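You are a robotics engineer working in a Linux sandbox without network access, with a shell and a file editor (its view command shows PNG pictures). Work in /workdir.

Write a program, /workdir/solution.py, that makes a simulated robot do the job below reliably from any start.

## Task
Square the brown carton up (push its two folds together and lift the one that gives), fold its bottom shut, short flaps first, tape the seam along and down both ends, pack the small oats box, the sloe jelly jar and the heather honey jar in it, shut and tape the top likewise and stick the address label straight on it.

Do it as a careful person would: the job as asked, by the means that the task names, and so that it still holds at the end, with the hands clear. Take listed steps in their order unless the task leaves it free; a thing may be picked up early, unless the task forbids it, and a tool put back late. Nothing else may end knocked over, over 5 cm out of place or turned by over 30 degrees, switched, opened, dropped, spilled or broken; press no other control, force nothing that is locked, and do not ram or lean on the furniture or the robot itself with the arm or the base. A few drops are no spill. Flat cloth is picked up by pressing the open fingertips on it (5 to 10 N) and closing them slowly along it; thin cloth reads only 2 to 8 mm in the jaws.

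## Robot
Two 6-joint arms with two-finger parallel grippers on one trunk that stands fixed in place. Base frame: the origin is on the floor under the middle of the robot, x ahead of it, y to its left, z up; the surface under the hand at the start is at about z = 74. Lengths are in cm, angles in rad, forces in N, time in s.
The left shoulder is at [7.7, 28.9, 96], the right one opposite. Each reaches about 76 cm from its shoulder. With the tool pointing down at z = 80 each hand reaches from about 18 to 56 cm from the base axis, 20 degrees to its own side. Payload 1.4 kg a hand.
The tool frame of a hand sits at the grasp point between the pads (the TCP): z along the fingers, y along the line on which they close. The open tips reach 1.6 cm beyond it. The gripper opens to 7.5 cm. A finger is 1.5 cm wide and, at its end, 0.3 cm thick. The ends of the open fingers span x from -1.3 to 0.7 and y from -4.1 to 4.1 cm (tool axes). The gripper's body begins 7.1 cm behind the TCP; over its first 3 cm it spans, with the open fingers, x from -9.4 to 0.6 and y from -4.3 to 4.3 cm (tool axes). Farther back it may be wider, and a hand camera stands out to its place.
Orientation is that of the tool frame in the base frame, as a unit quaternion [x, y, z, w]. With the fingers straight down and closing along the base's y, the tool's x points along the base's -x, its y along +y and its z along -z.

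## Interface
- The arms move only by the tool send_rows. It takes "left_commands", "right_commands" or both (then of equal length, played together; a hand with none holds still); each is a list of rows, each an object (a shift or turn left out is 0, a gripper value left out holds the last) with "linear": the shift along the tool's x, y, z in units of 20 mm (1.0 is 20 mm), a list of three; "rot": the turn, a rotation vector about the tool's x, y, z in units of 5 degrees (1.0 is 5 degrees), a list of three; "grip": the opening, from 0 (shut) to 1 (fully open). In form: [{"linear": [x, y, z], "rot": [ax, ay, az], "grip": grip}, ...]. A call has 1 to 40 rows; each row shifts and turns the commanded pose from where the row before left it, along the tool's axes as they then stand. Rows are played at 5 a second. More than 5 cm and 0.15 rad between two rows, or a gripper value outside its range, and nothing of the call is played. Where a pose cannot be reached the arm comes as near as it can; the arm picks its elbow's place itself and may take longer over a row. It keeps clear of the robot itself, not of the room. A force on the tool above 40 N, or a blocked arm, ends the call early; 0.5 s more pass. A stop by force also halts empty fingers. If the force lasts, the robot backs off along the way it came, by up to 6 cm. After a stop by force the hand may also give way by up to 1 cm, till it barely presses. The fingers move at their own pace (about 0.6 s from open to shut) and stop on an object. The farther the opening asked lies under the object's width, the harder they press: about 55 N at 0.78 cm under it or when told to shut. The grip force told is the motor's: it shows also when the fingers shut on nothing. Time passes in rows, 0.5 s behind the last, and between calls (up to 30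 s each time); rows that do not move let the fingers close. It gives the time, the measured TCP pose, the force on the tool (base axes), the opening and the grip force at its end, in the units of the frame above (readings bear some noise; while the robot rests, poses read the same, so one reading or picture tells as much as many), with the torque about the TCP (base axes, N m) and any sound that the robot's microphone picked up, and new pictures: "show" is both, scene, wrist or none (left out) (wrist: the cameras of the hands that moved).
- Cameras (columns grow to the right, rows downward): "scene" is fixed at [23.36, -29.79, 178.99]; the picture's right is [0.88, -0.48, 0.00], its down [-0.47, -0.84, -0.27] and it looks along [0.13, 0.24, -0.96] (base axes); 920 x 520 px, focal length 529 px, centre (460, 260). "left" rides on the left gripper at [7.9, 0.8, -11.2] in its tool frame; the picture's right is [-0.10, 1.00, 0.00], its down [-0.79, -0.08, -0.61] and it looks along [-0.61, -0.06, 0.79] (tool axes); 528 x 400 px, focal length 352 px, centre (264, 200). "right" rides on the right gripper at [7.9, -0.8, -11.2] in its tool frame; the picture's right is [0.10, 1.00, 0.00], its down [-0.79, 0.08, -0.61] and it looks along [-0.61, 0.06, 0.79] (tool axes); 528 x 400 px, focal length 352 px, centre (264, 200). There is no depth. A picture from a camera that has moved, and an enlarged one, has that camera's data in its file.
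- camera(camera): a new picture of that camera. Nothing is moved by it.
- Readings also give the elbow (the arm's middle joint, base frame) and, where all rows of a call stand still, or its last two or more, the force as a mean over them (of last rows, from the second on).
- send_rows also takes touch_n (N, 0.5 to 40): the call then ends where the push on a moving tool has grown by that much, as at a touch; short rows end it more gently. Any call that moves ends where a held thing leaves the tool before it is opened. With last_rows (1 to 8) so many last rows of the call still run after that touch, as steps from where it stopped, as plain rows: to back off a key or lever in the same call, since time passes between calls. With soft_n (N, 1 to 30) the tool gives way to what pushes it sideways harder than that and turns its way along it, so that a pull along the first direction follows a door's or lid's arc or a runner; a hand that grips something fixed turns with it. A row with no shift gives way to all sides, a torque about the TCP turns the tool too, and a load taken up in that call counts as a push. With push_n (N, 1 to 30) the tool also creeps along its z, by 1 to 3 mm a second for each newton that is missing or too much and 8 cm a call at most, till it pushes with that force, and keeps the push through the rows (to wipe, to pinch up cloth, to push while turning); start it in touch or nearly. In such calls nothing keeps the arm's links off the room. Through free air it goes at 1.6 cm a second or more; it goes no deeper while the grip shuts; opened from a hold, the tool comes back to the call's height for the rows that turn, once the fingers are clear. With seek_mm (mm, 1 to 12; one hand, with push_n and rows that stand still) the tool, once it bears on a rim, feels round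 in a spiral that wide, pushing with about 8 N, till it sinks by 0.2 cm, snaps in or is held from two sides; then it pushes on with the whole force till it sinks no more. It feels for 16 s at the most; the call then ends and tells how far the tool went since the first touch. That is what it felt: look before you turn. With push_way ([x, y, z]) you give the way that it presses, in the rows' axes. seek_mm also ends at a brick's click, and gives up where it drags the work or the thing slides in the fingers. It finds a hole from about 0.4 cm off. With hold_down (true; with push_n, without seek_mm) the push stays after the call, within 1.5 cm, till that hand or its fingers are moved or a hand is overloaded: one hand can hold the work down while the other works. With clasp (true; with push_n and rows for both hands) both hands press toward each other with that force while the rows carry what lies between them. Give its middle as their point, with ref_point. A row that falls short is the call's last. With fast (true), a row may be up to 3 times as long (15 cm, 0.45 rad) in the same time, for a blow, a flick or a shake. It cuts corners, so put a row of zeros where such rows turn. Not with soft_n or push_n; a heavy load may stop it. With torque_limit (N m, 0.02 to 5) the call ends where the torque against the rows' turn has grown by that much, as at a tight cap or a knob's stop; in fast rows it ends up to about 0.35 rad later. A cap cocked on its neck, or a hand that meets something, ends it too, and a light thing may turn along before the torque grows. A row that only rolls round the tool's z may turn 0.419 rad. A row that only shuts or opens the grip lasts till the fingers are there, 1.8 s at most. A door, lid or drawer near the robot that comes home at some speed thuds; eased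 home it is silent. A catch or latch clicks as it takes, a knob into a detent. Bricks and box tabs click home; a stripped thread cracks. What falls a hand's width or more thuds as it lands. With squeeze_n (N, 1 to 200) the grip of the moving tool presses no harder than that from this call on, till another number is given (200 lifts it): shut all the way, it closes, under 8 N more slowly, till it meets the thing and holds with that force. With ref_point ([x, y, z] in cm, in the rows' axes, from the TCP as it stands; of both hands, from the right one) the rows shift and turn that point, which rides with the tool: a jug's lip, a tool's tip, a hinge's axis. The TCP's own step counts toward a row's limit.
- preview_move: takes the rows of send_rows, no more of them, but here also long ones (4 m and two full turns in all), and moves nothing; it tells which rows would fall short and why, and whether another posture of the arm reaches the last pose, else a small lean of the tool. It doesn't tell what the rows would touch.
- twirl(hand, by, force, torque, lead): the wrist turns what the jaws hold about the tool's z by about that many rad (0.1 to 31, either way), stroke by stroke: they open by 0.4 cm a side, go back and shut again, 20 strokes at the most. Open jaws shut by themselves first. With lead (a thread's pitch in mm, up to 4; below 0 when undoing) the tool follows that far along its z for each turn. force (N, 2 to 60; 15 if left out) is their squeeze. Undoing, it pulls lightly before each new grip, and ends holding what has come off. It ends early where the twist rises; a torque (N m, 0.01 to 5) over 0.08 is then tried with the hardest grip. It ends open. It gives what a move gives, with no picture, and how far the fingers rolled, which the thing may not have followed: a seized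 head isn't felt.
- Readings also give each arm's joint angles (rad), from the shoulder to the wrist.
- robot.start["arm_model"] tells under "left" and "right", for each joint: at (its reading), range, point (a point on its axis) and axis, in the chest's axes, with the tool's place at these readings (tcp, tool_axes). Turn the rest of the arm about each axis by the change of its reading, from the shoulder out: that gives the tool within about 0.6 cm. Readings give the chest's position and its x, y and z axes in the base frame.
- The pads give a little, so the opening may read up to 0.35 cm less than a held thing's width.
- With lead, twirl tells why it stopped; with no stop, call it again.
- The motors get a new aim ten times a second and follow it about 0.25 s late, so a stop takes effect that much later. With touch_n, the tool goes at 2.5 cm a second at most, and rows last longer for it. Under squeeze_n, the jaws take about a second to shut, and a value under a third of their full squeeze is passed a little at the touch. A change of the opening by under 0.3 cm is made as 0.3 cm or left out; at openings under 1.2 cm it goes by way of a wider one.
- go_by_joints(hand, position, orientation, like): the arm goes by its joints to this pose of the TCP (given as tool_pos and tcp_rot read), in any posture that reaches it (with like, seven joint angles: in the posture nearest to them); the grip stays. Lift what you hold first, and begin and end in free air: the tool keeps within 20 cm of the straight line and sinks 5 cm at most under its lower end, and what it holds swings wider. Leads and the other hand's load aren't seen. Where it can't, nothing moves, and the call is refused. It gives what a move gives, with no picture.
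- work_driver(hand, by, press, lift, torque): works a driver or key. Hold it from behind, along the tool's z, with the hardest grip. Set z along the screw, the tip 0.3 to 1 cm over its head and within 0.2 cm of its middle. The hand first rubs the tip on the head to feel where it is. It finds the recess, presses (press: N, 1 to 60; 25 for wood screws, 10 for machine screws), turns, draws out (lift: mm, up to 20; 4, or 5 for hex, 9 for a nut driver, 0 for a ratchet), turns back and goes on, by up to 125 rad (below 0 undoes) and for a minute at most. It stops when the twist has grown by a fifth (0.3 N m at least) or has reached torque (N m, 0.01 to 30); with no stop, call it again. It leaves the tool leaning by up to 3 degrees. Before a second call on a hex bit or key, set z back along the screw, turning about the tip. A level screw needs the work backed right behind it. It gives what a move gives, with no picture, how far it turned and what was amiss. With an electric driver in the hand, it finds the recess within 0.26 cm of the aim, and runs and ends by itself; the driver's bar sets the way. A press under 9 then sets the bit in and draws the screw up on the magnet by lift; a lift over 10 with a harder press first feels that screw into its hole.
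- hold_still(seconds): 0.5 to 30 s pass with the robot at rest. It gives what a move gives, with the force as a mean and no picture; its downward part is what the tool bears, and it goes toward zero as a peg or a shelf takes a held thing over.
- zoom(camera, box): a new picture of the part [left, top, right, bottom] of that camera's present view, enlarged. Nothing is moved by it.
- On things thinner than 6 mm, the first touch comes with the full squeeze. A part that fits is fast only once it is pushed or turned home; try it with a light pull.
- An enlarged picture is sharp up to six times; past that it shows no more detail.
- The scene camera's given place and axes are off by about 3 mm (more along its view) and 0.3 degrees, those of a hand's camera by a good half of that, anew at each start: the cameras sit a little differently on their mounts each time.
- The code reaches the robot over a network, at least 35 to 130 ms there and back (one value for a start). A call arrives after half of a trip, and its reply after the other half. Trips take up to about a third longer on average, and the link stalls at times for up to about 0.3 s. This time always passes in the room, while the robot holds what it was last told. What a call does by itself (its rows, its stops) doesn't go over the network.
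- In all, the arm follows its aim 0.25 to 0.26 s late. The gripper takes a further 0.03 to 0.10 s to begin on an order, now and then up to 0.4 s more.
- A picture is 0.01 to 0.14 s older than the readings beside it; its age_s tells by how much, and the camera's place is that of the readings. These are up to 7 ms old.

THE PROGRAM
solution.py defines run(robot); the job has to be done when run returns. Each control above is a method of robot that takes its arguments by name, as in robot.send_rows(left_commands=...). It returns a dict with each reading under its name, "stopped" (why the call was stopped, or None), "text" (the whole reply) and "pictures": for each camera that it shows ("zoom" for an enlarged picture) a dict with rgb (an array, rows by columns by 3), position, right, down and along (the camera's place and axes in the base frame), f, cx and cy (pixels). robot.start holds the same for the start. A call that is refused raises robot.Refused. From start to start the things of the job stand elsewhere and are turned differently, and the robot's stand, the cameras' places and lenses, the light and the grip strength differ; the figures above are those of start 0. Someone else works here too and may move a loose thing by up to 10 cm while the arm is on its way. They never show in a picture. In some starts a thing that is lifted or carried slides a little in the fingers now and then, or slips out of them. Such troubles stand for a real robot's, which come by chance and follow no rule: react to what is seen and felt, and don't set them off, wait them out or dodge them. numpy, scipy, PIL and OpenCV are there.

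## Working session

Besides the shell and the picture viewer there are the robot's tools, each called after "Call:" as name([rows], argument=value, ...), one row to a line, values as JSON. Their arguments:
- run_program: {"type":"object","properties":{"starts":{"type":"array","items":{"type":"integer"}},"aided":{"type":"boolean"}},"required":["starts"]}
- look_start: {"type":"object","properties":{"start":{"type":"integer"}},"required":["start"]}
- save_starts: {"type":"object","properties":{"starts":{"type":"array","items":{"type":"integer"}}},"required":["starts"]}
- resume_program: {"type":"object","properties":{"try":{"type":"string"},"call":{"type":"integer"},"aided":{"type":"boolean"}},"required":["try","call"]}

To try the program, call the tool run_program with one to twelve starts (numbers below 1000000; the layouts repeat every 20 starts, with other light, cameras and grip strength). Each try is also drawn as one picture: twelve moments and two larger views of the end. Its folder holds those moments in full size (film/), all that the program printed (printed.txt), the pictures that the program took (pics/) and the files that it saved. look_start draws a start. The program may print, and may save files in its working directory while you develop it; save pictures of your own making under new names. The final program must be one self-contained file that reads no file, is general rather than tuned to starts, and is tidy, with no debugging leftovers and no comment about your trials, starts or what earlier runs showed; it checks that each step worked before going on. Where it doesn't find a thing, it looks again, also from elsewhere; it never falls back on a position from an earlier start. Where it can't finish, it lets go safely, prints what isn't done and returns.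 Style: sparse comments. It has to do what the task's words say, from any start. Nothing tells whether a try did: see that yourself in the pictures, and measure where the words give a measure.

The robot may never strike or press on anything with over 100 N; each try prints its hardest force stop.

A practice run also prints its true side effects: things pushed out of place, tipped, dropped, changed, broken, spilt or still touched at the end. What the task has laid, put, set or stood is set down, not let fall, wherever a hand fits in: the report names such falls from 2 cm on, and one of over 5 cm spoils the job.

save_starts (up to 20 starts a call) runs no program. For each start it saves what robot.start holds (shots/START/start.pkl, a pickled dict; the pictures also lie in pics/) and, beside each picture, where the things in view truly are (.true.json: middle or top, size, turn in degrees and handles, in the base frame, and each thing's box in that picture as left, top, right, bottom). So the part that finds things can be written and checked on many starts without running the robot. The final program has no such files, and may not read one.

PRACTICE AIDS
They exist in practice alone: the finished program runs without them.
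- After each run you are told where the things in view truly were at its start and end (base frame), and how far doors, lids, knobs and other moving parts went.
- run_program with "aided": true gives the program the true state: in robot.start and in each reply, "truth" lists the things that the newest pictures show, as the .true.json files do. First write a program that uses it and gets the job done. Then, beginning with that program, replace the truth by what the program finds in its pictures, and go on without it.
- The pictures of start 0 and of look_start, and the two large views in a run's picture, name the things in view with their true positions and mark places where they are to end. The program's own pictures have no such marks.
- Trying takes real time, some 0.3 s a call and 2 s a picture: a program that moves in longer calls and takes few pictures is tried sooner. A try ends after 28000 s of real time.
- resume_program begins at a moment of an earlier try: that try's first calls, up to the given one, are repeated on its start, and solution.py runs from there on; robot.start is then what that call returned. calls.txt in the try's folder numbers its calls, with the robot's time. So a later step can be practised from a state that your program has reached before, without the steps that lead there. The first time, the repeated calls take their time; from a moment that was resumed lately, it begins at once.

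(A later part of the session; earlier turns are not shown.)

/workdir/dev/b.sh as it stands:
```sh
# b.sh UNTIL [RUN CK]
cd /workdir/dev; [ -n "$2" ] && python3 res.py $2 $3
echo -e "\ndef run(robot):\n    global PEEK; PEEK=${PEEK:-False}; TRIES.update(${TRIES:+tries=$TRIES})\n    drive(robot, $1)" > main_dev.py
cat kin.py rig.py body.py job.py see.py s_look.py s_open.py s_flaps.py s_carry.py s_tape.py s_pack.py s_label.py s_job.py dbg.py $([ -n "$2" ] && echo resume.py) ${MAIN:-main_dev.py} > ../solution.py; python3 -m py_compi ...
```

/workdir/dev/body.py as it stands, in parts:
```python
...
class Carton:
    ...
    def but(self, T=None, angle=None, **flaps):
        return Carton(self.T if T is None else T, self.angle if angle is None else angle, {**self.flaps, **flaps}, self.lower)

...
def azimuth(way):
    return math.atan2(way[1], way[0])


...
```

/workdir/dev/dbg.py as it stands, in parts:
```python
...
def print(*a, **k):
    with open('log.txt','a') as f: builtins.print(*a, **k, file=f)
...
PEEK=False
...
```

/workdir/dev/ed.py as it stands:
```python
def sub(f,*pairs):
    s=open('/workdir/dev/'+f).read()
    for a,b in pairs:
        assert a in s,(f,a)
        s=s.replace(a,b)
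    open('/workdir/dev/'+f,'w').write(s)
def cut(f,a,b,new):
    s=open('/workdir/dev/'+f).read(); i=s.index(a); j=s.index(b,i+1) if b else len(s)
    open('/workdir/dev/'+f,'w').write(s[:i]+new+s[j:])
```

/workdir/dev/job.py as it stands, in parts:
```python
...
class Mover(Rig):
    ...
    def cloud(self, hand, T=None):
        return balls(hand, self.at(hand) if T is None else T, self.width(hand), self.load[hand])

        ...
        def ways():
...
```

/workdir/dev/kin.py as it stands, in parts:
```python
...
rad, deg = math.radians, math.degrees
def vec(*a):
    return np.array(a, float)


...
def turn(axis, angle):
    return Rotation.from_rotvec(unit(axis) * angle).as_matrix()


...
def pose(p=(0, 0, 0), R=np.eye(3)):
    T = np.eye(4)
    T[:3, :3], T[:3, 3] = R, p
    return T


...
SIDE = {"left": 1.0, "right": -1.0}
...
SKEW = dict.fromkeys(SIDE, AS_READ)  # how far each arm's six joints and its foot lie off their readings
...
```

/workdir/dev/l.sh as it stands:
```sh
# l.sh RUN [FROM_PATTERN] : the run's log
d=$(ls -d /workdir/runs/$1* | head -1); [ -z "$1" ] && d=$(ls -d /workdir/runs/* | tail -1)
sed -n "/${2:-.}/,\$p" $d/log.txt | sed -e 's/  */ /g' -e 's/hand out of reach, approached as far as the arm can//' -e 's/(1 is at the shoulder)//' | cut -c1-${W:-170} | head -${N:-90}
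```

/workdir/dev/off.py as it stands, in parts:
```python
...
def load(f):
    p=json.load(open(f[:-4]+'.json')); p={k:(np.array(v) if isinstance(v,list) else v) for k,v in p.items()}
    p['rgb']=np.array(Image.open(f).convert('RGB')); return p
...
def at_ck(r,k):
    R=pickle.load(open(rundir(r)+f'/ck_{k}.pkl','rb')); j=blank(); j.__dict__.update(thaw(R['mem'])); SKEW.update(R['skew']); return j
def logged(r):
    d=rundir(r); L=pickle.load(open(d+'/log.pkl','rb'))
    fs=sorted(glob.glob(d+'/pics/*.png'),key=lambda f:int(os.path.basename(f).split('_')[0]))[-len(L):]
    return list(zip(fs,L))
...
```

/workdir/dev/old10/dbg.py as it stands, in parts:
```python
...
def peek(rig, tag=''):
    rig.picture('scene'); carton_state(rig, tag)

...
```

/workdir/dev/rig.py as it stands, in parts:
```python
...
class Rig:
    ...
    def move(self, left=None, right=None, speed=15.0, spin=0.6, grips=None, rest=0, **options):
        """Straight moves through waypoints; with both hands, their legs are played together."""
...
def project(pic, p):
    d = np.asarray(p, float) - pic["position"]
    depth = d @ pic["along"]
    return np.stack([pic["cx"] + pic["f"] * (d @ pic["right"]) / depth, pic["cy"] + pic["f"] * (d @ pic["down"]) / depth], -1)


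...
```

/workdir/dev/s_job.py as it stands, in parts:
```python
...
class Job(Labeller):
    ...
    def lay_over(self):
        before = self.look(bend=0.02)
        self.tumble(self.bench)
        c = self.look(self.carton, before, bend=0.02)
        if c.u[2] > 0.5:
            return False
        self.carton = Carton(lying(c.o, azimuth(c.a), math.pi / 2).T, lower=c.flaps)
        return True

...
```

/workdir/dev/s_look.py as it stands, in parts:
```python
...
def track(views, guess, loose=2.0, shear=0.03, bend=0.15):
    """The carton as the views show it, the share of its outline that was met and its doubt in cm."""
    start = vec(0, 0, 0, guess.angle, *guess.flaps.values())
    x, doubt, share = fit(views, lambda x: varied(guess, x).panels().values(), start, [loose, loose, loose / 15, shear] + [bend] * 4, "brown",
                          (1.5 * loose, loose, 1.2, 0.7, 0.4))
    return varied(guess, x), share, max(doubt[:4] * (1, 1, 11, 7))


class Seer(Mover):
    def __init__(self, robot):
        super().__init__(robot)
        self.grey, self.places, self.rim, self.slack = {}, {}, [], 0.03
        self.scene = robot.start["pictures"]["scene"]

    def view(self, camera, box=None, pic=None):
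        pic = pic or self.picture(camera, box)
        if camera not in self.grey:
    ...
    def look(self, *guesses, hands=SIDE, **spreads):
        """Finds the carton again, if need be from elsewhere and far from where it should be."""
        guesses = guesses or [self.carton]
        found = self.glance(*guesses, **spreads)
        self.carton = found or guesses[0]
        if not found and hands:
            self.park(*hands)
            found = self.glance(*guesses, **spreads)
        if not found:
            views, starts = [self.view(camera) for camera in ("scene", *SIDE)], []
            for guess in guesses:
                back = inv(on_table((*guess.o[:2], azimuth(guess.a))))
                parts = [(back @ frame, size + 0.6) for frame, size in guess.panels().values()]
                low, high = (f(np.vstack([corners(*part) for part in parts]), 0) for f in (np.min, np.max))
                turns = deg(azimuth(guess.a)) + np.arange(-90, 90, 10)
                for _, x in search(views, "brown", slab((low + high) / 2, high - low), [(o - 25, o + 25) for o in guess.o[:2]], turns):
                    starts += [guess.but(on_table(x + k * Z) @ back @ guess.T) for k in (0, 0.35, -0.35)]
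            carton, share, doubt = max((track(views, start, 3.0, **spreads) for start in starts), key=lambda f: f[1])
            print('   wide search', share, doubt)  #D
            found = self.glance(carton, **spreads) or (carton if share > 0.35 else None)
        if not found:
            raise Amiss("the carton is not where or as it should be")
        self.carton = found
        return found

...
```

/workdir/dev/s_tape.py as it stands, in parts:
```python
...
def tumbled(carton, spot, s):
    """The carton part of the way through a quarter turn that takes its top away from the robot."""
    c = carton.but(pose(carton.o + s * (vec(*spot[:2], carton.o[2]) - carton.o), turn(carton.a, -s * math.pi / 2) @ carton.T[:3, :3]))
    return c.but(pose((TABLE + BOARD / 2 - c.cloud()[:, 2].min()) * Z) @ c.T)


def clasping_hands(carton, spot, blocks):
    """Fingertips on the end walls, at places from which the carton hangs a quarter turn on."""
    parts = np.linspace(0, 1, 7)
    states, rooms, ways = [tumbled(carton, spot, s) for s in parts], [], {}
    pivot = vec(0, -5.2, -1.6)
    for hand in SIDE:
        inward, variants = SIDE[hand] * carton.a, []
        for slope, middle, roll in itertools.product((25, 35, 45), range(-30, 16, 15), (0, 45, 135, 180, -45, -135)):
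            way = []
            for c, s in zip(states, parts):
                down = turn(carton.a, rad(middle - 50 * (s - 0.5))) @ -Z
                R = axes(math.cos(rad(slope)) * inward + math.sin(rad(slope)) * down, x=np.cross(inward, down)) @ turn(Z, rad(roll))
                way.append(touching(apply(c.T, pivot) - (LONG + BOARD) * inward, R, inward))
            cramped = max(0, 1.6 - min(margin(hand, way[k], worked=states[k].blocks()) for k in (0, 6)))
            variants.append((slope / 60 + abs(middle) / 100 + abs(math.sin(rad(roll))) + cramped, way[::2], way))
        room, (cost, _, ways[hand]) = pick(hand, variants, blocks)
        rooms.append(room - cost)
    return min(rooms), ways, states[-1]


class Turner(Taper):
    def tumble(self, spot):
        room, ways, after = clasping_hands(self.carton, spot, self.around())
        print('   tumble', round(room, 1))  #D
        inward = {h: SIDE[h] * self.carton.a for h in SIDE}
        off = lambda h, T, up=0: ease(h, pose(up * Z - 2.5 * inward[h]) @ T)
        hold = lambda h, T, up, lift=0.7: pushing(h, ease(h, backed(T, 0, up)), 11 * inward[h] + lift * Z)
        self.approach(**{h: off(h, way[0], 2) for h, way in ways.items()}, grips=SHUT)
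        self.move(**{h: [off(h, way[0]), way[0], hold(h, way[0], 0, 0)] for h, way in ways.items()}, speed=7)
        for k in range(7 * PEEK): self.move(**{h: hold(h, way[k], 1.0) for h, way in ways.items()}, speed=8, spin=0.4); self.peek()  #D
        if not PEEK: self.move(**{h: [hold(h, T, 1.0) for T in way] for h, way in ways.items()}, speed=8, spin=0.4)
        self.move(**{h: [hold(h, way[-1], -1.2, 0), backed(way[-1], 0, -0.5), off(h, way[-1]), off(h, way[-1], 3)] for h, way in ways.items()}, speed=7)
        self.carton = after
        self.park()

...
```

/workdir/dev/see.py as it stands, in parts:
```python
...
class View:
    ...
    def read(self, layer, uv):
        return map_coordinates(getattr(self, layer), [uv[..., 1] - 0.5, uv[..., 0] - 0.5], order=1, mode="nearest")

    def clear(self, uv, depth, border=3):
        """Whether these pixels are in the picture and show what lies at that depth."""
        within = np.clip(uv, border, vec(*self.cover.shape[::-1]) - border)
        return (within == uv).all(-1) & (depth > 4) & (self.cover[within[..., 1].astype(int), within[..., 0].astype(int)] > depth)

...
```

View /workdir/pics/z.jpg

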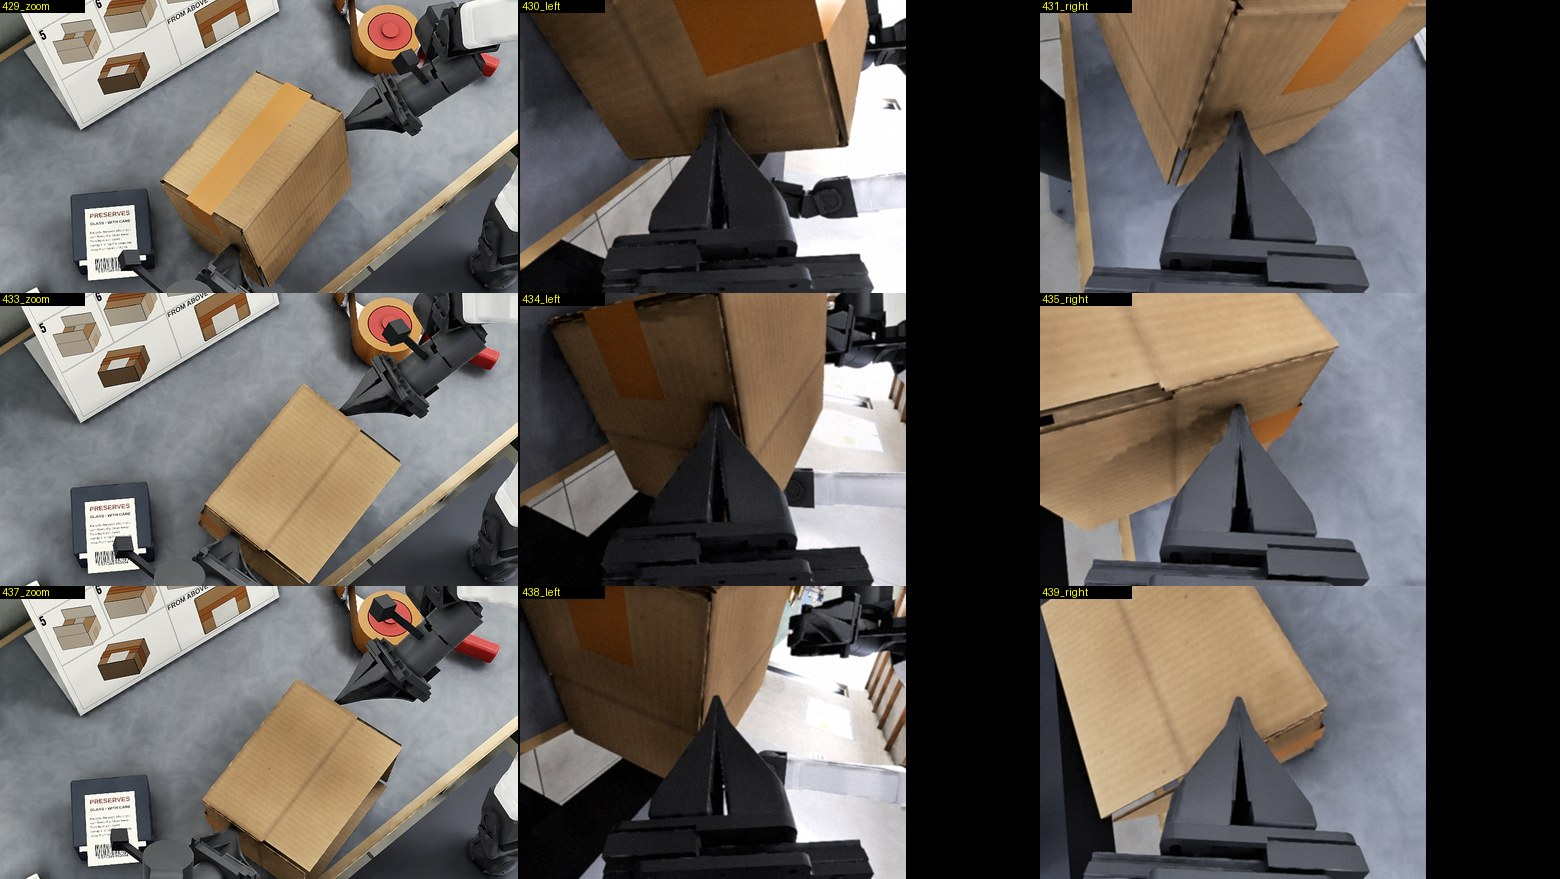

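```bash
cd /workdir/dev; sed -n '1,175p' see.py
```

```text
# ---------------------------------------------------------------- seeing

def ramp(value, low, high):
    return np.clip((value - low) / (high - low), 0, 1)


def pixels(pic, step=1):
    v, u = np.mgrid[0:pic["rgb"].shape[0]:step, 0:pic["rgb"].shape[1]:step]
    return np.stack([u, v], -1) + 0.5


def table_top(pic):
    """Log colours of the pixels where the table must be."""
    uv = pixels(pic, 3)
    x, y, _ = np.moveaxis(on_level(pic, uv, TABLE), -1, 0)
    log = np.log(cv2.blur(pic["rgb"].astype(np.float32), (5, 5))[::3, ::3] + 1)
    return log[(x > 30) & (x < 78) & (y > -70) & (y < 35) & (ray(pic, uv)[..., 2] < 0) & (log[..., 1] > 4.1) & (log[..., 1] < 5.3)]


def table_colour(pics):
    log = np.vstack([table_top(pic) for pic in pics])
    warm = log[:, 0] - log[:, 2]
    return np.median(log[warm < np.percentile(warm, 20) + 0.1], 0)


def corners(frame, size):
    return apply(frame, vec(*itertools.product((-0.5, 0.5), repeat=3)) * size)


class View:
    """A picture with its colours measured against the table's, and how far each pixel sees before the robot hides it."""

    def __init__(self, pic, grey, hiding):
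        self.pic, self.eye = pic, pic["position"]
        top = table_top(pic) - grey
        plain = top[np.ptp(top, axis=1) < 0.1, 1]
        grey = grey + (np.median(plain) if len(plain) > 1500 else 0)
        log = np.log(cv2.GaussianBlur(pic["rgb"].astype(np.float32), (0, 0), 0.8) / np.exp(grey).astype(np.float32) + 0.05)
        light, red, yellow = log[..., 1], log[..., 0] - log[..., 1], log[..., 1] - log[..., 2]
        self.light, self.warm, self.brown = light, red + yellow, ramp(red + yellow, 0.12, 0.55)
        self.scarlet = ramp(red - 0.6 * yellow, 0.3, 0.7)
        self.gold = ramp(yellow - 1.5 * red, 0.05, 0.3) * ramp(light, -0.1, 0.15) * ramp(yellow, 0.15, 0.35)
        self.white = ramp(light, 0.2, 0.45) * ramp(red + yellow, 0.4, 0.2)
        self.packet = np.maximum(self.white, ramp(-red - yellow, 0.35, 0.7))
        self.rim = np.maximum(self.white, self.brown)
        self.cover = np.full(light.shape, 999, np.float32)
        depths = (hiding[:, :3] - self.eye) @ pic["along"]
        for (*centre, r), depth in sorted(zip(hiding.tolist(), depths), key=lambda ball: -ball[1]):
            if depth > r + 1:
                wide = pic["f"] * r * np.linalg.norm(centre - self.eye) / depth ** 2
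                cv2.circle(self.cover, project(pic, centre).astype(int).tolist(), int(wide + 1), float(depth - r), -1)

    def hide(self, parts, grow=1.0, ahead=3):
        for frame, size in parts:
            points = corners(frame, size + 2 * grow)
            depth = ((points - self.eye) @ self.pic["along"]).min()
            if depth > 2:
                mask = cv2.fillConvexPoly(np.zeros(self.cover.shape, np.uint8), cv2.convexHull(project(self.pic, points).astype(np.int32)), 1)
                self.cover[(mask > 0) & (self.cover > depth - ahead)] = depth - ahead

    def read(self, layer, uv):
        return map_coordinates(getattr(self, layer), [uv[..., 1] - 0.5, uv[..., 0] - 0.5], order=1, mode="nearest")

    def clear(self, uv, depth, border=3):
        """Whether these pixels are in the picture and show what lies at that depth."""
        within = np.clip(uv, border, vec(*self.cover.shape[::-1]) - border)
        return (within == uv).all(-1) & (depth > 4) & (self.cover[within[..., 1].astype(int), within[..., 0].astype(int)] > depth)

    def cast(self, uv, frames, sizes):
        """Depth of the first box behind each pixel, and which it is (-1: none)."""
        d = ray(self.pic, uv) @ frames[:, :3, :3] + 1e-9
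        o = np.einsum("nj,njk->nk", self.eye - frames[:, :3, 3], frames[:, :3, :3])[:, None]
        middle, half = -o / d, sizes[:, None] / 2 / np.abs(d)
        near, far = (middle - half).max(-1), (middle + half).min(-1)
        depth = np.where((near < far) & (near > 0), near, np.inf)
        return depth.min(0), np.where(np.isfinite(depth.min(0)), depth.argmin(0), -1)

    def outline(self, frames, sizes):
        """Places on the boxes' common outline: box, place on it, pixel, outward normal and pixels to a cm."""
        box, local, way = [], [], []
        for i, size in enumerate(sizes):
            for k in np.flatnonzero(size > 1):
                for signs in itertools.product((-0.5, 0.5), repeat=2):
                    for s in (np.arange(n := int(size[k] / 1.2)) + 0.5) / n - 0.5:
                        box.append(i), local.append((*signs[:k], s, *signs[k:]) * size), way.append(frames[i, :3, k])
        box, local = np.array(box), np.array(local)
        p = placed(frames[box], local)
        depth = np.maximum((p - self.eye) @ self.pic["along"], 1)
        uv, scale = project(self.pic, p), self.pic["f"] / depth
        normal = (project(self.pic, p + 0.1 * np.array(way)) - uv) @ vec((0, 1), (-1, 0))
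        length = np.linalg.norm(normal, axis=1)
        normal /= length[:, None] + 1e-9
        empty = lambda cm, keep: self.cast((uv + cm * scale[:, None] * normal)[keep], frames, sizes)[1] < 0
        keep = np.flatnonzero((length > 0.03 * scale) & self.clear(uv, depth))
        one, other = empty(0.03, keep), empty(-0.03, keep)
        normal[keep[other]] *= -1
        keep = keep[one != other]
        keep = keep[empty(0.6, keep)]
        keep = keep[~empty(-0.5, keep)]
        return box[keep], local[keep], uv[keep], normal[keep], scale[keep]

    def steps(self, layer, uv, normal, scale, reach):
        """How far out, in cm, the layer steps down best, and by how much."""
        cm = np.linspace(-reach - 0.5, reach + 0.5, 61)
        along = uv[:, None] + (scale[:, None] * cm)[..., None] * normal[:, None]
        n = max(2, round(0.45 / (cm[1] - cm[0])))
        taper = np.arange(n, 0, -1) / (n * (n + 1) / 2)
        fall = correlate1d(self.read(layer, along), np.r_[taper[::-1], 0, -taper], axis=1, mode="nearest")
        best = (fall - 0.3 * (cm / (reach + 0.5)) ** 2).argmax(1).clip(1, 59)
        a, b, c = (fall[np.arange(len(uv)), best + k] for k in (-1, 0, 1))
        return cm[best] + (cm[1] - cm[0]) * np.clip((c - a) / (2 * np.maximum(2 * b - a - c, 1e-3)), -1, 1), b


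def placed(frames, local):
    return np.einsum("nij,nj->ni", frames[:, :3, :3], local) + frames[:, :3, 3]


def boxes(parts):
    return tuple(np.array(column) for column in zip(*parts))


def fit(views, shape, start, spread, layer, reaches=(3, 2, 1.2, 0.7, 0.4), expected=None, warp=None):
    """Moves the boxes that shape(x) gives onto the outlines in the views; warp(x, view) is what a view has amiss.
    Gives x, how uncertain it is and the share of the outline that was met."""
    x, expected, prior = np.array(start, float), start if expected is None else expected, np.diag(1 / np.square(spread))
    for reach in reaches:
        xs = np.vstack([x, x + 1e-3 * np.eye(len(x))])
        shapes = [boxes(shape(one)) for one in xs]
        J, miss, strength = [], [], []
        for view in views:
            frames, *nudged = [warp(one, view) @ F if warp else F for one, (F, _) in zip(xs, shapes)]
            box, local, uv, normal, scale = view.outline(frames, shapes[0][1])
            off, fall = view.steps(layer, uv, normal, scale, reach)
            J.append(np.column_stack([((project(view.pic, placed(F[box], local)) - uv) * normal).sum(1) / scale / 1e-3 for F in nudged]))
            miss.append(off), strength.append(ramp(fall, 0.15, 0.5))
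        J, miss, strength = np.vstack(J), np.concatenate(miss), np.concatenate(strength)
        step = np.zeros(len(x))
        for width in reach * vec(1, 0.6, 0.4, 0.3):
            weight = strength / (1 + ((miss - J @ step) / width) ** 2) ** 2 / (0.25 + reach / 3) ** 2
            doubt = np.linalg.inv(J.T @ (weight[:, None] * J) + prior)
            step = doubt @ (J.T @ (weight * miss) + prior @ (expected - x))
        x += step
    return x, np.sqrt(np.diag(doubt)), (strength * (np.abs(miss - J @ step) < 0.25)).sum() / (len(miss) + 3)


def chart(views, layer, xs, ys, z):
    """The layer as seen from above at this height, and where it is known."""
    points = np.stack([*np.meshgrid(xs, ys, indexing="ij"), np.full((len(xs), len(ys)), z)], -1)
    total, weight = np.zeros((2, len(xs), len(ys)))
    for view in views:
        uv, depth = np.nan_to_num(project(view.pic, points)), (points - view.eye) @ view.pic["along"]
        trust = view.clear(uv, depth) * np.minimum(view.pic["f"] / np.maximum(depth, 1), 10) * (view.eye[2] - z) / np.linalg.norm(points - view.eye, axis=-1)
        total, weight = total + trust * view.read(layer, uv), weight + trust
    return (total / (weight + 1e-6)).astype(np.float32), (weight > 0).astype(np.float32)


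def footprint(parts, yaw, cell, n):
    mask = np.zeros((2 * n + 1,) * 2, np.uint8)
    for part in parts:
        drawn = (corners(*part) @ turn(Z, yaw).T)[:, 1::-1] / cell + n
        cv2.fillConvexPoly(mask, cv2.convexHull(np.round(16 * drawn).astype(np.int32)), 1, shift=4)
    return mask


def search(views, layer, parts, area, yaws, blind=()):
    """By how much the level parts stand out from what is round them (but for `blind`), at their best places and turns."""
    points = np.vstack([corners(*part) for part in parts])
    radius = np.linalg.norm(points[:, :2], axis=1).max()
    cell, ring = (0.5, 1.5) if radius < 18 else (1.0, 2.0)
    n = int((radius + ring) / cell) + 1
    xs, ys = (np.arange(low - n * cell, high + n * cell, cell) for low, high in area)
    seen, known = chart(views, layer, xs, ys, TABLE + points[:, 2].mean())
    mean = lambda mask, least: np.divide(*(np.maximum(cv2.filter2D(a, -1, mask / mask.sum()), b) for a, b in ((seen, 0), (known, least))))
```

```bash
cd /workdir/dev; cat > p1.py <<'E'
from ed import *
sub('s_look.py',("""class Seer(Mover):""","""def hunt(views, guess, count=4):
    \"\"\"The places and turns on the table at which the most of this carton would be brown in the views.\"\"\"
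    points = np.unique((guess.cloud()[:, :3] - guess.o).round(), axis=0)[::2]
    places, found = guess.o + vec(*itertools.product(*[np.arange(-24, 25, 2)] * 2, [0])), []
    for k in np.radians(np.arange(-84, 91, 12)):
        p, score = places[:, None] + points @ turn(Z, k).T, 0
        for view in views:
            uv = np.nan_to_num(project(view.pic, p))
            score += (view.clear(uv, (p - view.eye) @ view.pic["along"]) * (view.read("brown", uv) - 0.6)).mean(1)
        found.append((score.max(), guess.but(pose(places[score.argmax()], turn(Z, k) @ guess.T[:3, :3]))))
    return [carton for _, carton in sorted(found, key=lambda f: -f[0])[:count]]


class Seer(Mover):"""))
cut('s_look.py',"""            views, starts = [self.view(camera)""","""            carton, share, doubt = max((track""","""            views = [self.view(camera) for camera in ("scene", *SIDE)]
            starts = [start for guess in guesses for start in hunt(views, guess)]
""")
E
python3 p1.py; cat >> off.py <<'E'
def views_at(r, idx, j):
    LG=logged(r); out=[]
    for i in idx:
        f,l=LG[i-1]; SKEW.update(l['skew']); j.last=l['last']; out.append(j.view(l['cam'],pic=load(f)))
    return out
E
cat > e1.py <<'E'
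exec(open('off.py').read())
j=at_ck(97,9); V=views_at(98,[13,14,15],j)
g=tumbled(j.carton,j.bench,1)
for guess in (g,j.carton):
    t=time.time(); S=hunt(V,guess); print(time.time()-t)
    for s in S:
        c,sh,d=track(V,s,3.0,bend=0.02); print(s.o,deg(azimuth(s.a)),'->',c.o,deg(azimuth(c.a)),sh,d)
E
python3 e1.py
```

```text
0.25481390953063965
[ 30.   -17.    81.85] -90.08174593245 -> [ 30.86 -15.99  81.85] -82.54395783407509 0.3979037 0.13285329145934496
[ 28.   -17.    81.85] -102.08174593245002 -> [ 31.24 -15.97  81.85] -84.535366456608 0.50239235 0.13970633903218854
[ 30.   -17.    81.85] -78.08174593245 -> [ 30.85 -15.99  81.85] -82.35363523380525 0.40150696 0.12815505083036627
[ 26.   -19.    81.85] -114.08174593245 -> [ 31.08 -16.06  81.85] -85.85379712089615 0.43780708 0.16811453295814072
0.23779582977294922
[ 28.25 -17.    86.6 ] -90.08174593245 -> [ 28.03 -15.66  86.6 ] -79.36002858025148 0.23157968 0.17938759637463136
[ 26.25 -19.    86.6 ] -102.08174593245002 -> [ 27.78 -16.14  86.6 ] -83.9770573508404 0.27436036 0.21940427015903524
[ 26.25 -19.    86.6 ] -114.08174593245 -> [ 27.54 -16.44  86.6 ] -104.64688964845777 0.19303243 0.231730007446996
[ 28.25 -17.    86.6 ] -78.08174593245002 -> [ 28.03 -15.65  86.6 ] -79.21002919651677 0.22678043 0.18175630694959752
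```

```bash
cd /workdir/dev; cat > p1.py <<'E'
from ed import *
sub('s_tape.py',("pivot = vec(0, -5.2, -1.6)","pivot = vec(0, -3.8, -1.8)"))
sub('s_job.py',("c = self.look(self.carton, before, bend=0.02)","c = self.look(self.carton, before, loose=3.0, bend=0.02)"))
E
python3 p1.py; PEEK=True TRIES=1 ./b.sh 10 97 9
```

```text
097_start27 call 369
built
```

Call:
resume_program(try="097_start27", call=369, aided=true)

```text
start 27: the program ran to its end; ended at 526 s after 41 calls; force stops 0; side effects: none; picture: runs/100_start27/film.png
truly, at the start (base frame, cm): brown carton middle [38.3, -16.7, 74.2], turned -110.0 degrees; small oats box middle [46.3, 27.3, 75.8], turned 80.0 degrees; brown carton inside top [34.1, -15.2, 81.8], turned -110.0 degrees; sloe jelly jar middle [28.2, 15.1, 77.1], turned -118.0 degrees; heather honey jar middle [23.0, 27.1, 77.1], turned 69.0 degrees; address label middle [45.1, 9.6, 81.5], turned -124.0 degrees; brown carton left bottom flap middle [31.5, -10.5, 74.8], turned to 0.0 degrees (shut 90.0, open 0.0); brown carton front bottom flap middle [29.9, -13.7, 74.2], turned to 0.0 degrees (shut 90.0, open 0.0); brown carton left wall middle [39.5, -13.4, 74.8], turned to 2.0 degrees (shut 90.0, open 0.0); brown carton back bottom flap middle [24.8, -27.8, 75.1], turned to 0.0 degrees (shut 90.0, open 0.0); brown carton left top flap middle [47.5, -16.3, 74.8], turned to 0.0 degrees (shut 90.0, open 0.0); brown carton back wall middle [33.2, -30.8, 75.1], turned to 178.0 degrees (shut 90.0, open 0.0); brown carton front top flap middle [46.6, -19.7, 74.2], turned to 0.0 degrees (shut 90.0, open 0.0); label feeder middle [47.3, 8.1, 77.7], turned -124.0 degrees; brown carton back top flap middle [41.6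, -33.8, 75.1], turned to 0.0 degrees (shut 90.0, open 0.0)
truly, at the end (base frame, cm): brown carton middle [32.8, -12.7, 74.2], turned 102.0 degrees; small oats box middle [46.3, 27.3, 75.8], turned 80.0 degrees; sloe jelly jar middle [28.2, 15.1, 77.1], turned -118.0 degrees; heather honey jar middle [28.9, 25.0, 77.1], turned 20.0 degrees; address label middle [45.1, 9.6, 81.5], turned -124.0 degrees; brown carton left top flap middle [26.8, -25.3, 81.9], turned to 0.4 degrees (shut 90.0, open 0.0); brown carton left wall middle [35.1, -23.5, 81.9], turned to 89.3 degrees (shut 90.0, open 0.0); brown carton back top flap middle [24.1, -14.4, 89.5], turned to 0.6 degrees (shut 90.0, open 0.0); brown carton back wall middle [32.8, -12.5, 89.5], turned to 90.7 degrees (shut 90.0, open 0.0); brown carton right wall middle [30.5, -1.6, 81.9], turned to 89.3 degrees (shut 90.0, open 0.0); brown carton right top flap middle [22.2, -3.4, 81.8], turned to -0.0 degrees (shut 90.0, open 0.0); brown carton back bottom flap middle [37.7, -11.5, 85.7], turned to 90.5 degrees (shut 90.0, open 0.0); brown carton front top flap middle [24.1, -14.5, 74.2], turned to 0.9 degrees (shut 90.0, open 0.0); brown carton right bottom flap middle [35.6, -4.4, 81.9], turned to 93.4 degrees (shut 90.0, open 0.0); red tape gun middle [43.5, -52.8, 76.9], turned 26.0 degrees; brown carton front bottom flap middle [37.7, -11.6, 78.0], turned to 90.6 degrees (shut 90.0, open 0.0)
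truly, parts that move: brown carton left bottom flap turns from 90 (shut) to 0 (open) degrees: 0 at the start, 0 to 95.2 on the way, 94.6 at the end; brown carton front bottom flap turns from 90 (shut) to 0 (open) degrees: 0 at the start, 0 to 90.6 on the way, 90.6 at the end; brown carton left wall turns from 90 (shut) to 0 (open) degrees: 2 at the start, 2 to 89.3 on the way, 89.3 at the end; brown carton back bottom flap turns from 90 (shut) to 0 (open) degrees: 0 at the start, 0 to 90.6 on the way, 90.5 at the end; brown carton left top flap turns from 90 (shut) to 0 (open) degrees: 0 at the start, 0 to 0.4 on the way, 0.4 at the end; brown carton back wall turns from 90 (shut) to 0 (open) degrees: 178 at the start, 90.7 to 178 on the way, 90.7 at the end; brown carton front top flap turns from 90 (shut) to 0 (open) degrees: 0 at the start, 0 to 1.2 on the way, 0.9 at the end; brown carton back top flap turns from 90 (shut) to 0 (open) degrees: 0 at the start, 0 to 0.6 on the way, 0.6 at the end
reached 10
```

```bash
cd /workdir/dev; ./l.sh 100
```

```text
-- ck 9 call 369 real 0
== lay_over () t495
 look#3 slr [0.55] d0.10 o[ 38.6 -12.9 86.6] yaw-79 th89 err[-0.4 -0.1] 1 th-1 flaps 91 91 94 95 / 91 91 90 90
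 tumble 0.4
 look#6 slr [0.83] d0.09 o[ 38.6 -12.9 86.6] yaw-79 th89 err[-0.4 -0.1] 1 th-1 flaps 91 91 94 95 / 91 91 90 90
 peek#9 o[ 38.5 -12.8 87.1] yaw-78 u[-0. 0.04] th89 91 91 94 95 l[-11.2 -4. -1.4] r[11.5 -4.1 -2. ]
 peek#12 o[ 38.1 -12.7 88.9] yaw-78 u[0.19 0.14] th89 90 91 94 95 l[-11.3 -4. -1.5] r[11.4 -4. -2.1]
 peek#15 o[ 38.1 -12.8 89.7] yaw-77 u[0.45 0.18] th89 90 91 94 95 l[-11.3 -3.9 -2. ] r[11.3 -4. -2.2]
 peek#18 o[ 32.8 -14. 81.9] yaw-78 u[-0.98 -0.2 ] th91 1 1 -0 0 l[-10.6 9.3 -1.3] r[10. 10.1 -0.8]
 peek#21 o[ 32.8 -14. 81.9] yaw-78 u[-0.98 -0.2 ] th91 1 1 -0 0 l[-9.4 10.7 -1.8] r[ 8.9 10.2 -0.6]
 peek#24 o[ 32.8 -14. 81.9] yaw-78 u[-0.98 -0.2 ] th91 nan 1 -0 0 l[-9.5 9. -2.6] r[ 8.9 9. -1.3]
 peek#27 o[ 32.8 -14. 81.9] yaw-78 u[-0.98 -0.2 ] th91 nan 1 -0 0 l[-9.4 8. -2.9] r[ 8.6 8.2 -2.2]
 look#30 slr [0.58 0.03] d0.10 o[ 32.7 -12.6 81.9] yaw-78 th89 err[-0.4 -0.1] 1 th-1 flaps 90 nan 93 95 / 91 91 90 90
```

```bash
cd /workdir/dev; cat > p1.py <<'E'
from ed import *
sub('s_tape.py',("pivot = vec(0, -3.8, -1.8)","pivot = vec(0, -4.4, -1.8)"),("""        for k in range(7 * PEEK): self.move(**{h: hold(h, way[k], 1.0) for h, way in ways.items()}, speed=8, spin=0.4); self.peek()  #D
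        if not PEEK: self.move""","        self.move"))
E
python3 p1.py; TRIES=1 ./b.sh 20 100 10; cat s_open.py
```

```text
100_start27 call 410
built


# ---------------------------------------------------------------- squaring the carton up

FACING, STILTS, UPRIGHT = rad(-77), 12.6, 5.45
NOTCHES = 0.87, 1.0, 0.75
SHUT = dict.fromkeys(SIDE, 0)


def folds(flat):
    e, n = level(flat.a)
    front = flat.wall("front")[0] * [1, 1, 0] + TABLE * Z
    return front - LONG * e, front + (LONG + 2 * SHORT) * e, e, n


def swung(P, e, angle):
    """The right hand's pose once the fold that it pushes at P has swung up to this angle."""
    rise = lambda a: (2 * SHORT - min(1.5, (a - 2) / 40)) * (e * math.cos(rad(a)) + Z * math.sin(rad(a)))
    return tip(apply(P, TIP) + rise(angle) - rise(2), turn(np.cross(Z, e), rad(min(angle / 4, 12))) @ P[:3, :3])


def opening_hands(flat, blocks, edge):
    """The room and the first pose of each hand, whose fingertips have to rest on the table."""
    A, C, e, n = folds(flat)
    lefts, rights = [], []
    for aside, s, lean in itertools.product((0, -3.3, 3.3), (-1, 1), (0.5, 0.36)):
        cost = abs(aside) / 8 + 2 * (0.5 - lean)
        L, R = (tip(p + aside * n + 0.5 * Z, axes(k * lean * e - Z, x=s * n)) for p, k in ((A - 2 * e, 1), (C + 2.5 * e, -1)))
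        lefts.append((cost + max(0, edge + 2 - apply(L, TIP)[0]), [L, pose(1.5 * e) @ L, backed(L, 0, 6)]))
        rights.append((cost + max(0, edge + 2 - apply(R, TIP)[0]), [R, pose(-2.5 * e) @ swung(R, e, 55), pose(-2.5 * e) @ swung(R, e, 108)]))
    found = pick("left", lefts, blocks, opening=0.5), pick("right", rights, blocks, opening=1.5)
    return min(room - cost for room, (cost, _) in found), *(way[0] for _, (_, way) in found)


def best_place(carton, needs, effort):
    """Of the places to lay the carton, the one where the least of these measures of room is greatest."""
    here, angle, yaw = carton.wall("front")[0][:2], carton.angle, azimuth(carton.a)
    places = [(0.0, *here, yaw)]
    for x, y, k in itertools.product(np.arange(28, 58, 2.5), np.arange(-32.5, 1, 2.5), np.radians(np.arange(-108, -53, 9))):
        places.append((effort + math.dist(here, (x, y)) / 30 + abs(wrap(k - yaw)), x, y, k))
    best = -99.0, carton
    for cost, x, y, k in sorted(places):
        room, place = 1.5, lying((x, y), k, angle) if cost else carton
        if room - cost <= best[0]:
            break
        for need in needs:
            if room - cost > best[0]:
                room = min(room, need(place))
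        if room - cost > best[0]:
            best = room - cost, place
    print('   place', round(best[0], 1), best[1].wall('front')[0][:2], round(deg(azimuth(best[1].a))), best[1] is carton)  #D
    return best[1]


def laid(carton):
    return on_table((*carton.wall("front")[0][:2], azimuth(carton.a)))


def raising(carton, goal, foot, tilt, roll, slant):
    """Poses and openings of the right hand as it takes the upper flap and stands the carton up on its far end."""
    a, n = level(carton.a)
    edge = carton.wall("back")[0] + (HINGE["back"] + FLAP) * carton.u + BOARD / 2 * Z + 1 * a
    length, high = HINGE["back"] + FLAP + foot, edge[2] - TABLE
    start = edge + length * n - high * Z
    end = goal.wall("front")[0] * [1, 1, 0] + TABLE * Z + (start - carton.wall("front")[0]) @ a * goal.a
    spin, peak = wrap(azimuth(goal.a) - azimuth(a)), deg(math.atan2(length - 4, high))

    def grasp(s, up, pitch, opening, deep=4.0, off=0.0, lift=0.0):
        a, n = level(turn(Z, s * spin) @ carton.a)
        up, pitch = rad(up), rad(pitch)
        at = start + s * (end - start) + (high * math.sin(up) - length * math.cos(up)) * n + (length * math.sin(up) + high * math.cos(up) + lift) * Z
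        z, over = n * math.cos(pitch) - Z * math.sin(pitch), n * math.sin(pitch) + Z * math.cos(pitch)
        return tip(at + deep * z + (opening / 2 - off) * over, axes(z - math.tan(rad(slant)) * a, y=roll * over))
    openings = [min(OPENING, 4 * math.tan(rad(tilt * k)) + 0.9) for k in (1, 0.75, 0.5, 0.25, 0)]
    reach = [grasp(0, 0, tilt, OPENING, deep, 2.3) for deep in (-2.5, 1)]
    scoop = [grasp(0, tilt * k / 4, tilt, w) for k, w in enumerate(openings)]
    peak = max(peak, tilt + 2)
    lift = [grasp(0.1, peak, peak, 0, lift=1), grasp(1, peak, peak, 0, lift=1), grasp(1, peak + 4, peak + 2, 0, lift=-0.5),
            grasp(1, 76, 70, 0, lift=-0.5), grasp(1, 90, 80, 0, lift=-0.3)]
    return reach, scoop, openings, lift


def raising_hand(carton, goal, foot, blocks):
    variants = []
    for tilt, roll, slant in itertools.product((45, 55), (1, -1), (0, 20, -20)):
        plan = raising(carton, goal, foot, tilt, roll, slant)
        variants.append(((tilt - 45) / 30 + abs(slant) / 60, plan[0] + plan[1][::4] + plan[3][:2], plan))
    return pick("right", variants, blocks, opening=6.0)


class Opener(Seer):
    def fixed(self):
        return self.around(*GOODS)

    def site(self, x, y):
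        """The nearest place where the carton has room to stand and turn."""
        grid = sorted(itertools.product(np.arange(self.edge + 8.5, 52, 0.5), np.arange(-30, 1, 0.5)), key=lambda p: math.dist(p, (x, y)))
        return vec(*next((p for p in grid if clearance(vec((*p, TABLE + 6, 15.5), (*p, TABLE + 20, 15.5)), self.fixed()) > 0), grid[0]))

    def lying_room(self, place, blocks):
        return min(clearance(place.cloud(), blocks), place.wall("front")[0][0] - self.edge - 6)

    def flat_spot(self, blocks, effort=0.8):
        """Where the flat carton leaves the hands room to open it."""
        return best_place(self.carton, [lambda c: self.lying_room(c, blocks) + 0.5, lambda c: opening_hands(c, blocks, self.edge)[0]], effort)

    def raising_spot(self, tube, hands):
        """Where to these hands can take the opened carton, so that it can be stood up."""
        blocks, goal = self.around(), standing(self.bench, FACING, STILTS, tube.angle)
        carrying = lambda c: min(margin(h, laid(c) @ inv(laid(tube)) @ T, blocks) for h, way in hands.items() for T in way)
        return best_place(tube, [lambda c: self.lying_room(c, blocks), carrying, lambda c: raising_hand(c, goal, STILTS, blocks)[0]], 0.4)

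    def drag(self, goal):
        (A, _, e, _), (A2, _, e2, _) = folds(self.carton), folds(goal)
        spin = wrap(azimuth(e2) - azimuth(e))

        def at(hand, s, along, lean, up):
            way, n = level(turn(Z, s * spin) @ e)
            middle = A + 18 * e + s * (A2 + 18 * e2 - A - 18 * e)
            return ease(hand, tip(middle + along * way + up * Z, axes(-Z + lean * way + 0.1 * n, x=-n)))
        paths = {}
        for h, along, lean in (("left", -11, 0.35), ("right", 11, -0.1)):
            variants = [(abs(d) / 10, [at(h, s, along + d * SIDE[h], lean, 1) for s in np.linspace(0, 1, 5)]) for d in (0, 3, -3)]
            paths[h] = pick(h, variants, self.around())[1][1]
        self.approach(**{h: backed(p[0], 0, 4) for h, p in paths.items()}, grips=SHUT)
        self.move(**{h: [backed(p[0], 0, 1), pushing(h, p[0], -6 * Z)] for h, p in paths.items()}, speed=8)
        pull = {h: 2.5 * (p[-1] - p[0])[:3, 3] / max(2, gap(p[0], p[-1])[0]) for h, p in paths.items()}
        self.move(**{h: [pushing(h, T, pull[h] - 6 * Z) for T in p] for h, p in paths.items()}, speed=7)
        self.move(**{h: [pushing(h, self.at(h), -2 * Z), ease(h, backed(self.at(h), 0, 5))] for h in SIDE}, speed=8)
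        self.carton = goal
        self.park()
        self.look(loose=3.0, bend=0.01)

    def push_open(self, notch):
        """On each hand one fingertip rests on the table, which sets the other one's corner at the height of the notch in its fold.
        Both push, and the right one lifts."""
        A, C, e, n = folds(self.carton)
        _, L, R = opening_hands(self.carton, self.around(), self.edge)
        gauge = lambda T, height: height / abs(T[2, 1]) - 0.65
        self.approach(left=backed(L, 0, 5), right=backed(R, 0, 5), grips={"left": gauge(L, 0.35), "right": gauge(R, notch)}, squeeze_n=200)
        self.move(left=[backed(L, 0, 0.8), pushing("left", backed(L, 0, -0.3), -4 * Z)], right=[backed(R, 0, 0.8), pushing("right", backed(R, 0, -0.3), -4 * Z)], speed=8)
        along = lambda hand: apply(self.at(hand), TIP) @ e
        span = lambda: along("right") - along("left")
        L, R = (pose(way * e + (self.at(h)[2, 3] - T[2, 3]) * Z) @ T for h, T, way in (("left", L, 1.5), ("right", R, -2.2)))
        show(self, 'table')  #D
        for force in (3, 7):
            self.move(left=pushing("left", L, force * e - 5 * Z), right=pushing("right", R, -force * e - 4 * Z), speed=5)
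            L, R = (pose((along(h) - apply(T, TIP) @ e) * e) @ T for h, T in (("left", L), ("right", R)))
            print('   touch', round(span(), 1), apply(self.at('right'), TIP), apply(self.at('left'), TIP))  #D
        before = span()

        def press(steps, moves=None):
            line = lambda a: unit(2 * LONG * e + 2 * SHORT * (e * math.cos(rad(a)) + Z * math.sin(rad(a))))
            steps = list(zip(steps, moves or [np.eye(4)] * len(steps)))
            self.move(left=[pushing("left", D @ L, D[:3, :3] @ (F * e - min(6, F - 1) * Z)) for (a, F), D in steps], speed=7,
                      right=[pushing("right", D @ swung(R, e, a), -F * D[:3, :3] @ line(a)) for (a, F), D in steps])
            print('   open', round(before - span(), 1), apply(self.at('right'), TIP), apply(self.at('left'), TIP))  #D
        press([(0, 11), (4, 14), (10, 21), (18, 14), (28, 9), (42, 6)])
        tube, moved = lying(apply(L, TIP) + (LONG + 0.5) * e + ((A - apply(L, TIP)) @ n) * n, azimuth(e), rad(42)), np.eye(4)
        if 1.2 < before - span() < 8 and self.at("right")[2, 3] > R[2, 3] + 5:
            press([(68, 4), (90, 3), (108, 3)])
            goal = self.raising_spot(tube, {"left": [L, backed(L, 3, 3)], "right": [swung(R, e, 108)]})
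            moves = [blend(laid(tube), laid(goal), s) @ inv(laid(tube)) for s in np.linspace(0, 1, 6)]
            if goal is not tube:
                press([(105, 3.2)] * 6, moves)
            tube, moved = goal, moves[-1]
        P, e = self.at("right"), tube.a
        self.move(left=[moved @ backed(L, 1, 1.5), moved @ backed(L, 3, 5)], right=[ease("right", pose(d * e + up * Z) @ P) for d, up in ((7, 2.5), (15, 3))], speed=10)
        self.carton = tube
        self.park()
        self.look(*(lying(tube.wall("front")[0], azimuth(e), rad(a)) for a in (42, 20, 2, 65)), loose=3.0, shear=0.2, bend=0.02)

    def stand_up(self, goal, foot):
        before = self.carton
        room, (_, _, (reach, scoop, openings, lift)) = raising_hand(before, goal, foot, self.around())
        print('   stand room', round(room, 1))  #D
        self.approach(right=reach[0], grips={"right": OPENING})
        self.go("right", [reach[1], scoop[0]], speed=8)
        path = [blend(A, B, s) for A, B in zip(scoop, scoop[1:]) for s in (0.25, 0.5, 0.75, 1)]
        self.play({"right": path}, {"right": np.interp(np.arange(1, 17) / 4, range(5), openings)})
        self.jaws("right", 0, squeeze_n=25)
        show(self, 'pinch', ('right',))  #D
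        self.go("right", [ease("right", T) for T in lift], speed=8)
        self.carton = goal
        self.let_go("right", opening=5)
        self.park("right")

    def let_go(self, *hands, opening=3.0):
        self.play({h: [self.at(h)] * 2 for h in hands}, dict.fromkeys(hands, opening))
        self.move(**{h: ease(h, backed(self.aim[h], 4.5)) for h in hands}, speed=10)
```

Call:
resume_program(try="100_start27", call=410, aided=true)

```text
start 27: the program ran to its end; ended at 646 s after 76 calls; force stops 0; side effects: none; picture: runs/101_start27/film.png
truly, at the start (base frame, cm): brown carton middle [38.3, -16.7, 74.2], turned -110.0 degrees; small oats box middle [46.3, 27.3, 75.8], turned 80.0 degrees; brown carton inside top [34.1, -15.2, 81.8], turned -110.0 degrees; sloe jelly jar middle [28.2, 15.1, 77.1], turned -118.0 degrees; heather honey jar middle [23.0, 27.1, 77.1], turned 69.0 degrees; address label middle [45.1, 9.6, 81.5], turned -124.0 degrees; brown carton left bottom flap middle [31.5, -10.5, 74.8], turned to 0.0 degrees (shut 90.0, open 0.0); brown carton front bottom flap middle [29.9, -13.7, 74.2], turned to 0.0 degrees (shut 90.0, open 0.0); brown carton left wall middle [39.5, -13.4, 74.8], turned to 2.0 degrees (shut 90.0, open 0.0); brown carton back bottom flap middle [24.8, -27.8, 75.1], turned to 0.0 degrees (shut 90.0, open 0.0); brown carton left top flap middle [47.5, -16.3, 74.8], turned to 0.0 degrees (shut 90.0, open 0.0); brown carton back wall middle [33.2, -30.8, 75.1], turned to 178.0 degrees (shut 90.0, open 0.0); brown carton front top flap middle [46.6, -19.7, 74.2], turned to 0.0 degrees (shut 90.0, open 0.0); label feeder middle [47.3, 8.1, 77.7], turned -124.0 degrees; brown carton back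 top flap middle [41.6, -33.8, 75.1], turned to 0.0 degrees (shut 90.0, open 0.0)
truly, at the end (base frame, cm): brown carton middle [25.6, -11.1, 79.2], turned 102.0 degrees; small oats box middle [36.9, -9.4, 76.4], turned -75.0 degrees; brown carton inside top [33.1, -9.5, 74.8], turned 102.0 degrees; sloe jelly jar middle [30.9, -17.8, 77.3], turned 113.0 degrees; heather honey jar middle [28.9, 25.0, 77.1], turned 20.0 degrees; address label middle [45.1, 9.6, 81.5], turned -124.0 degrees; brown carton left top flap middle [35.8, -21.9, 87.4], turned to -24.7 degrees (shut 90.0, open 0.0); brown carton front top flap middle [25.6, -11.1, 88.1], turned to 0.1 degrees (shut 90.0, open 0.0); brown carton right top flap middle [30.4, 3.1, 87.4], turned to -24.9 degrees (shut 90.0, open 0.0); brown carton left wall middle [35.5, -20.3, 79.2], turned to 89.3 degrees (shut 90.0, open 0.0); brown carton left bottom flap middle [34.6, -16.6, 74.6], turned to 90.1 degrees (shut 90.0, open 0.0); brown carton right wall middle [30.8, 1.6, 79.2], turned to 89.3 degrees (shut 90.0, open 0.0); brown carton back top flap middle [40.6, -7.7, 88.1], turned to 0.3 degrees (shut 90.0, open 0.0); brown carton front bottom flap middle [29.4, -10.3, 74.2], turned to 90.4 degrees (shut 90.0, open 0.0); brown carton back wall middle [40.6, -7.7, 79.2], turned to 90.7 degrees (shut 90.0, open 0.0); brown carton back bottom flap middle [36.9, -8.5, 74.2], turned to 90.4 degrees (shut 90.0, open 0.0)
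truly, parts that move: brown carton left bottom flap turns from 90 (shut) to 0 (open) degrees: 0 at the start, 0 to 95.2 on the way, 90.1 at the end; brown carton front bottom flap turns from 90 (shut) to 0 (open) degrees: 0 at the start, 0 to 90.6 on the way, 90.4 at the end; brown carton left wall turns from 90 (shut) to 0 (open) degrees: 2 at the start, 2 to 89.3 on the way, 89.3 at the end; brown carton back bottom flap turns from 90 (shut) to 0 (open) degrees: 0 at the start, 0 to 90.6 on the way, 90.4 at the end; brown carton left top flap turns from 90 (shut) to 0 (open) degrees: 0 at the start, -54 to 0.4 on the way, -24.7 at the end; brown carton back wall turns from 90 (shut) to 0 (open) degrees: 178 at the start, 90.7 to 178 on the way, 90.7 at the end; brown carton front top flap turns from 90 (shut) to 0 (open) degrees: 0 at the start, 0 to 1.2 on the way, 0.1 at the end; brown carton back top flap turns from 90 (shut) to 0 (open) degrees: 0 at the start, 0 to 11.2 on the way, 0.3 at the end
FAILED 13 pack the sloe stopped in row 3 (left hand): the held thing left the tool; the commanded pose is now the measured one
```

```bash
cd /workdir/dev; ./l.sh 101
```

```text
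-- ck 10 call 410 real 0
== set_upright () t525
 look#3 slr [0.6] d0.10 o[ 32.7 -12.6 81.9] yaw-78 th91 err[-0.4 -0.1] 1 th1 flaps 1 1 -0 0 / -0 6 0 3
 stand room 0.8
 ! tight way 0.5 ('right', 'stand:0.8')
 look#6 slr [0.72] d0.10 o[ 32.7 -12.6 81.9] yaw-78 th91 err[-0.3 -0.1] 0 th1 flaps 1 1 -0 0 / -0 6 0 3
 [547.6] pinch | r [ 41.5 -11.6 96.3] e[-0.4 0.2 0.3] r1.3 F[-2 0 0] w0.29
 look#9 slr [0.67 0.22] d0.12 o[33.1 -9.8 79.3] yaw-78 th91 err[-0.3 0. ] 1 th1 flaps 1 0 -0 0 / 1 2 1 0
-- ck 11 call 427 real 42
== widen () t559
 look#12 slr [0.67] d0.12 o[33.1 -9.8 79.3] yaw-78 th91 err[-0.3 0. ] 1 th1 flaps 1 0 -0 0 / 1 2 3 0
 look#15 slr [0.87] d0.26 o[33.1 -9.8 79.3] yaw-78 th91 err[-0.4 0.3] 0 th0 flaps 1 0 -0 0 / 2 3 2 -1
 look#18 slr [0.44] d0.15 o[33.1 -9.3 79.3] yaw-78 th91 err[-0.4 -0. ] 0 th-0 flaps 1 0 -25 -25 / 2 2 -29 -32
 look#21 slr [0.45] d0.14 o[33.1 -9.3 79.3] yaw-78 th91 err[-0.4 0. ] 0 th-1 flaps 1 0 -25 -25 / 2 2 -28 -32
-- ck 12 call 443 real 59
== pack ('oats',) t572
 take oats 2.0
 found oats k0 0.82 true[46.3 27.3 75.8] yaw80.0 tilt0 err[-0.4 -0. ] -0
 [584.1] gripped | l [45.8 27. 76.5] e[0.3 0.1 0.1] r0.6 F[-2 0 1] w4.86
 ! tight way 0.6 ('left', 'reach:1.3')
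 in hand oats [-0.06 0.09 0.3 ] [-0. 0.6 0.1] 0.58
 look#27 slr [0.57] d0.16 o[33.1 -9.3 79.3] yaw-78 th91 err[-0.6 -0.1] 0 th-1 flaps 1 0 -25 -25 / 8 -0 -26 -32
 stow oats 2.2
 short of the floor -0.22
-- ck 13 call 463 real 109
== pack ('sloe',) t610
 take sloe 2.0
 found sloe k0 0.73 true[28.2 15.1 77.1] yaw-118.0 tilt0 err[0.1 0.2] -0
 [619.3] gripped | l [27.9 16.2 78.8] e[-0.1 0.2 -0.5] r0.5 F[0 2 2] w5.02
 ! tight way 0.7 ('left', 'reach:1.3')
 in hand sloe [-0.13 0. -0.07] [ 0. 0.1 -0. ] 0.27
 look#32 sr [0.56] d0.24 o[33.1 -9.4 79.3] yaw-78 th91 err[-0.4 -0. ] 1 th-1 flaps 0 0 -25 -25 / 8 1 -25 -32
 stow sloe 2.2
 short of the floor 2.97
 ! stop 640.3 stopped in row 3 (left hand): the held thing left the tool; the commanded pose is now the measured one []
 AMISS stopped in row 3 (left hand): the held thing left the tool; the commanded pose is now the measured o
FAILED stopped in row 3 (left hand): the held thing left the tool; the commanded pose is now the measured one
```

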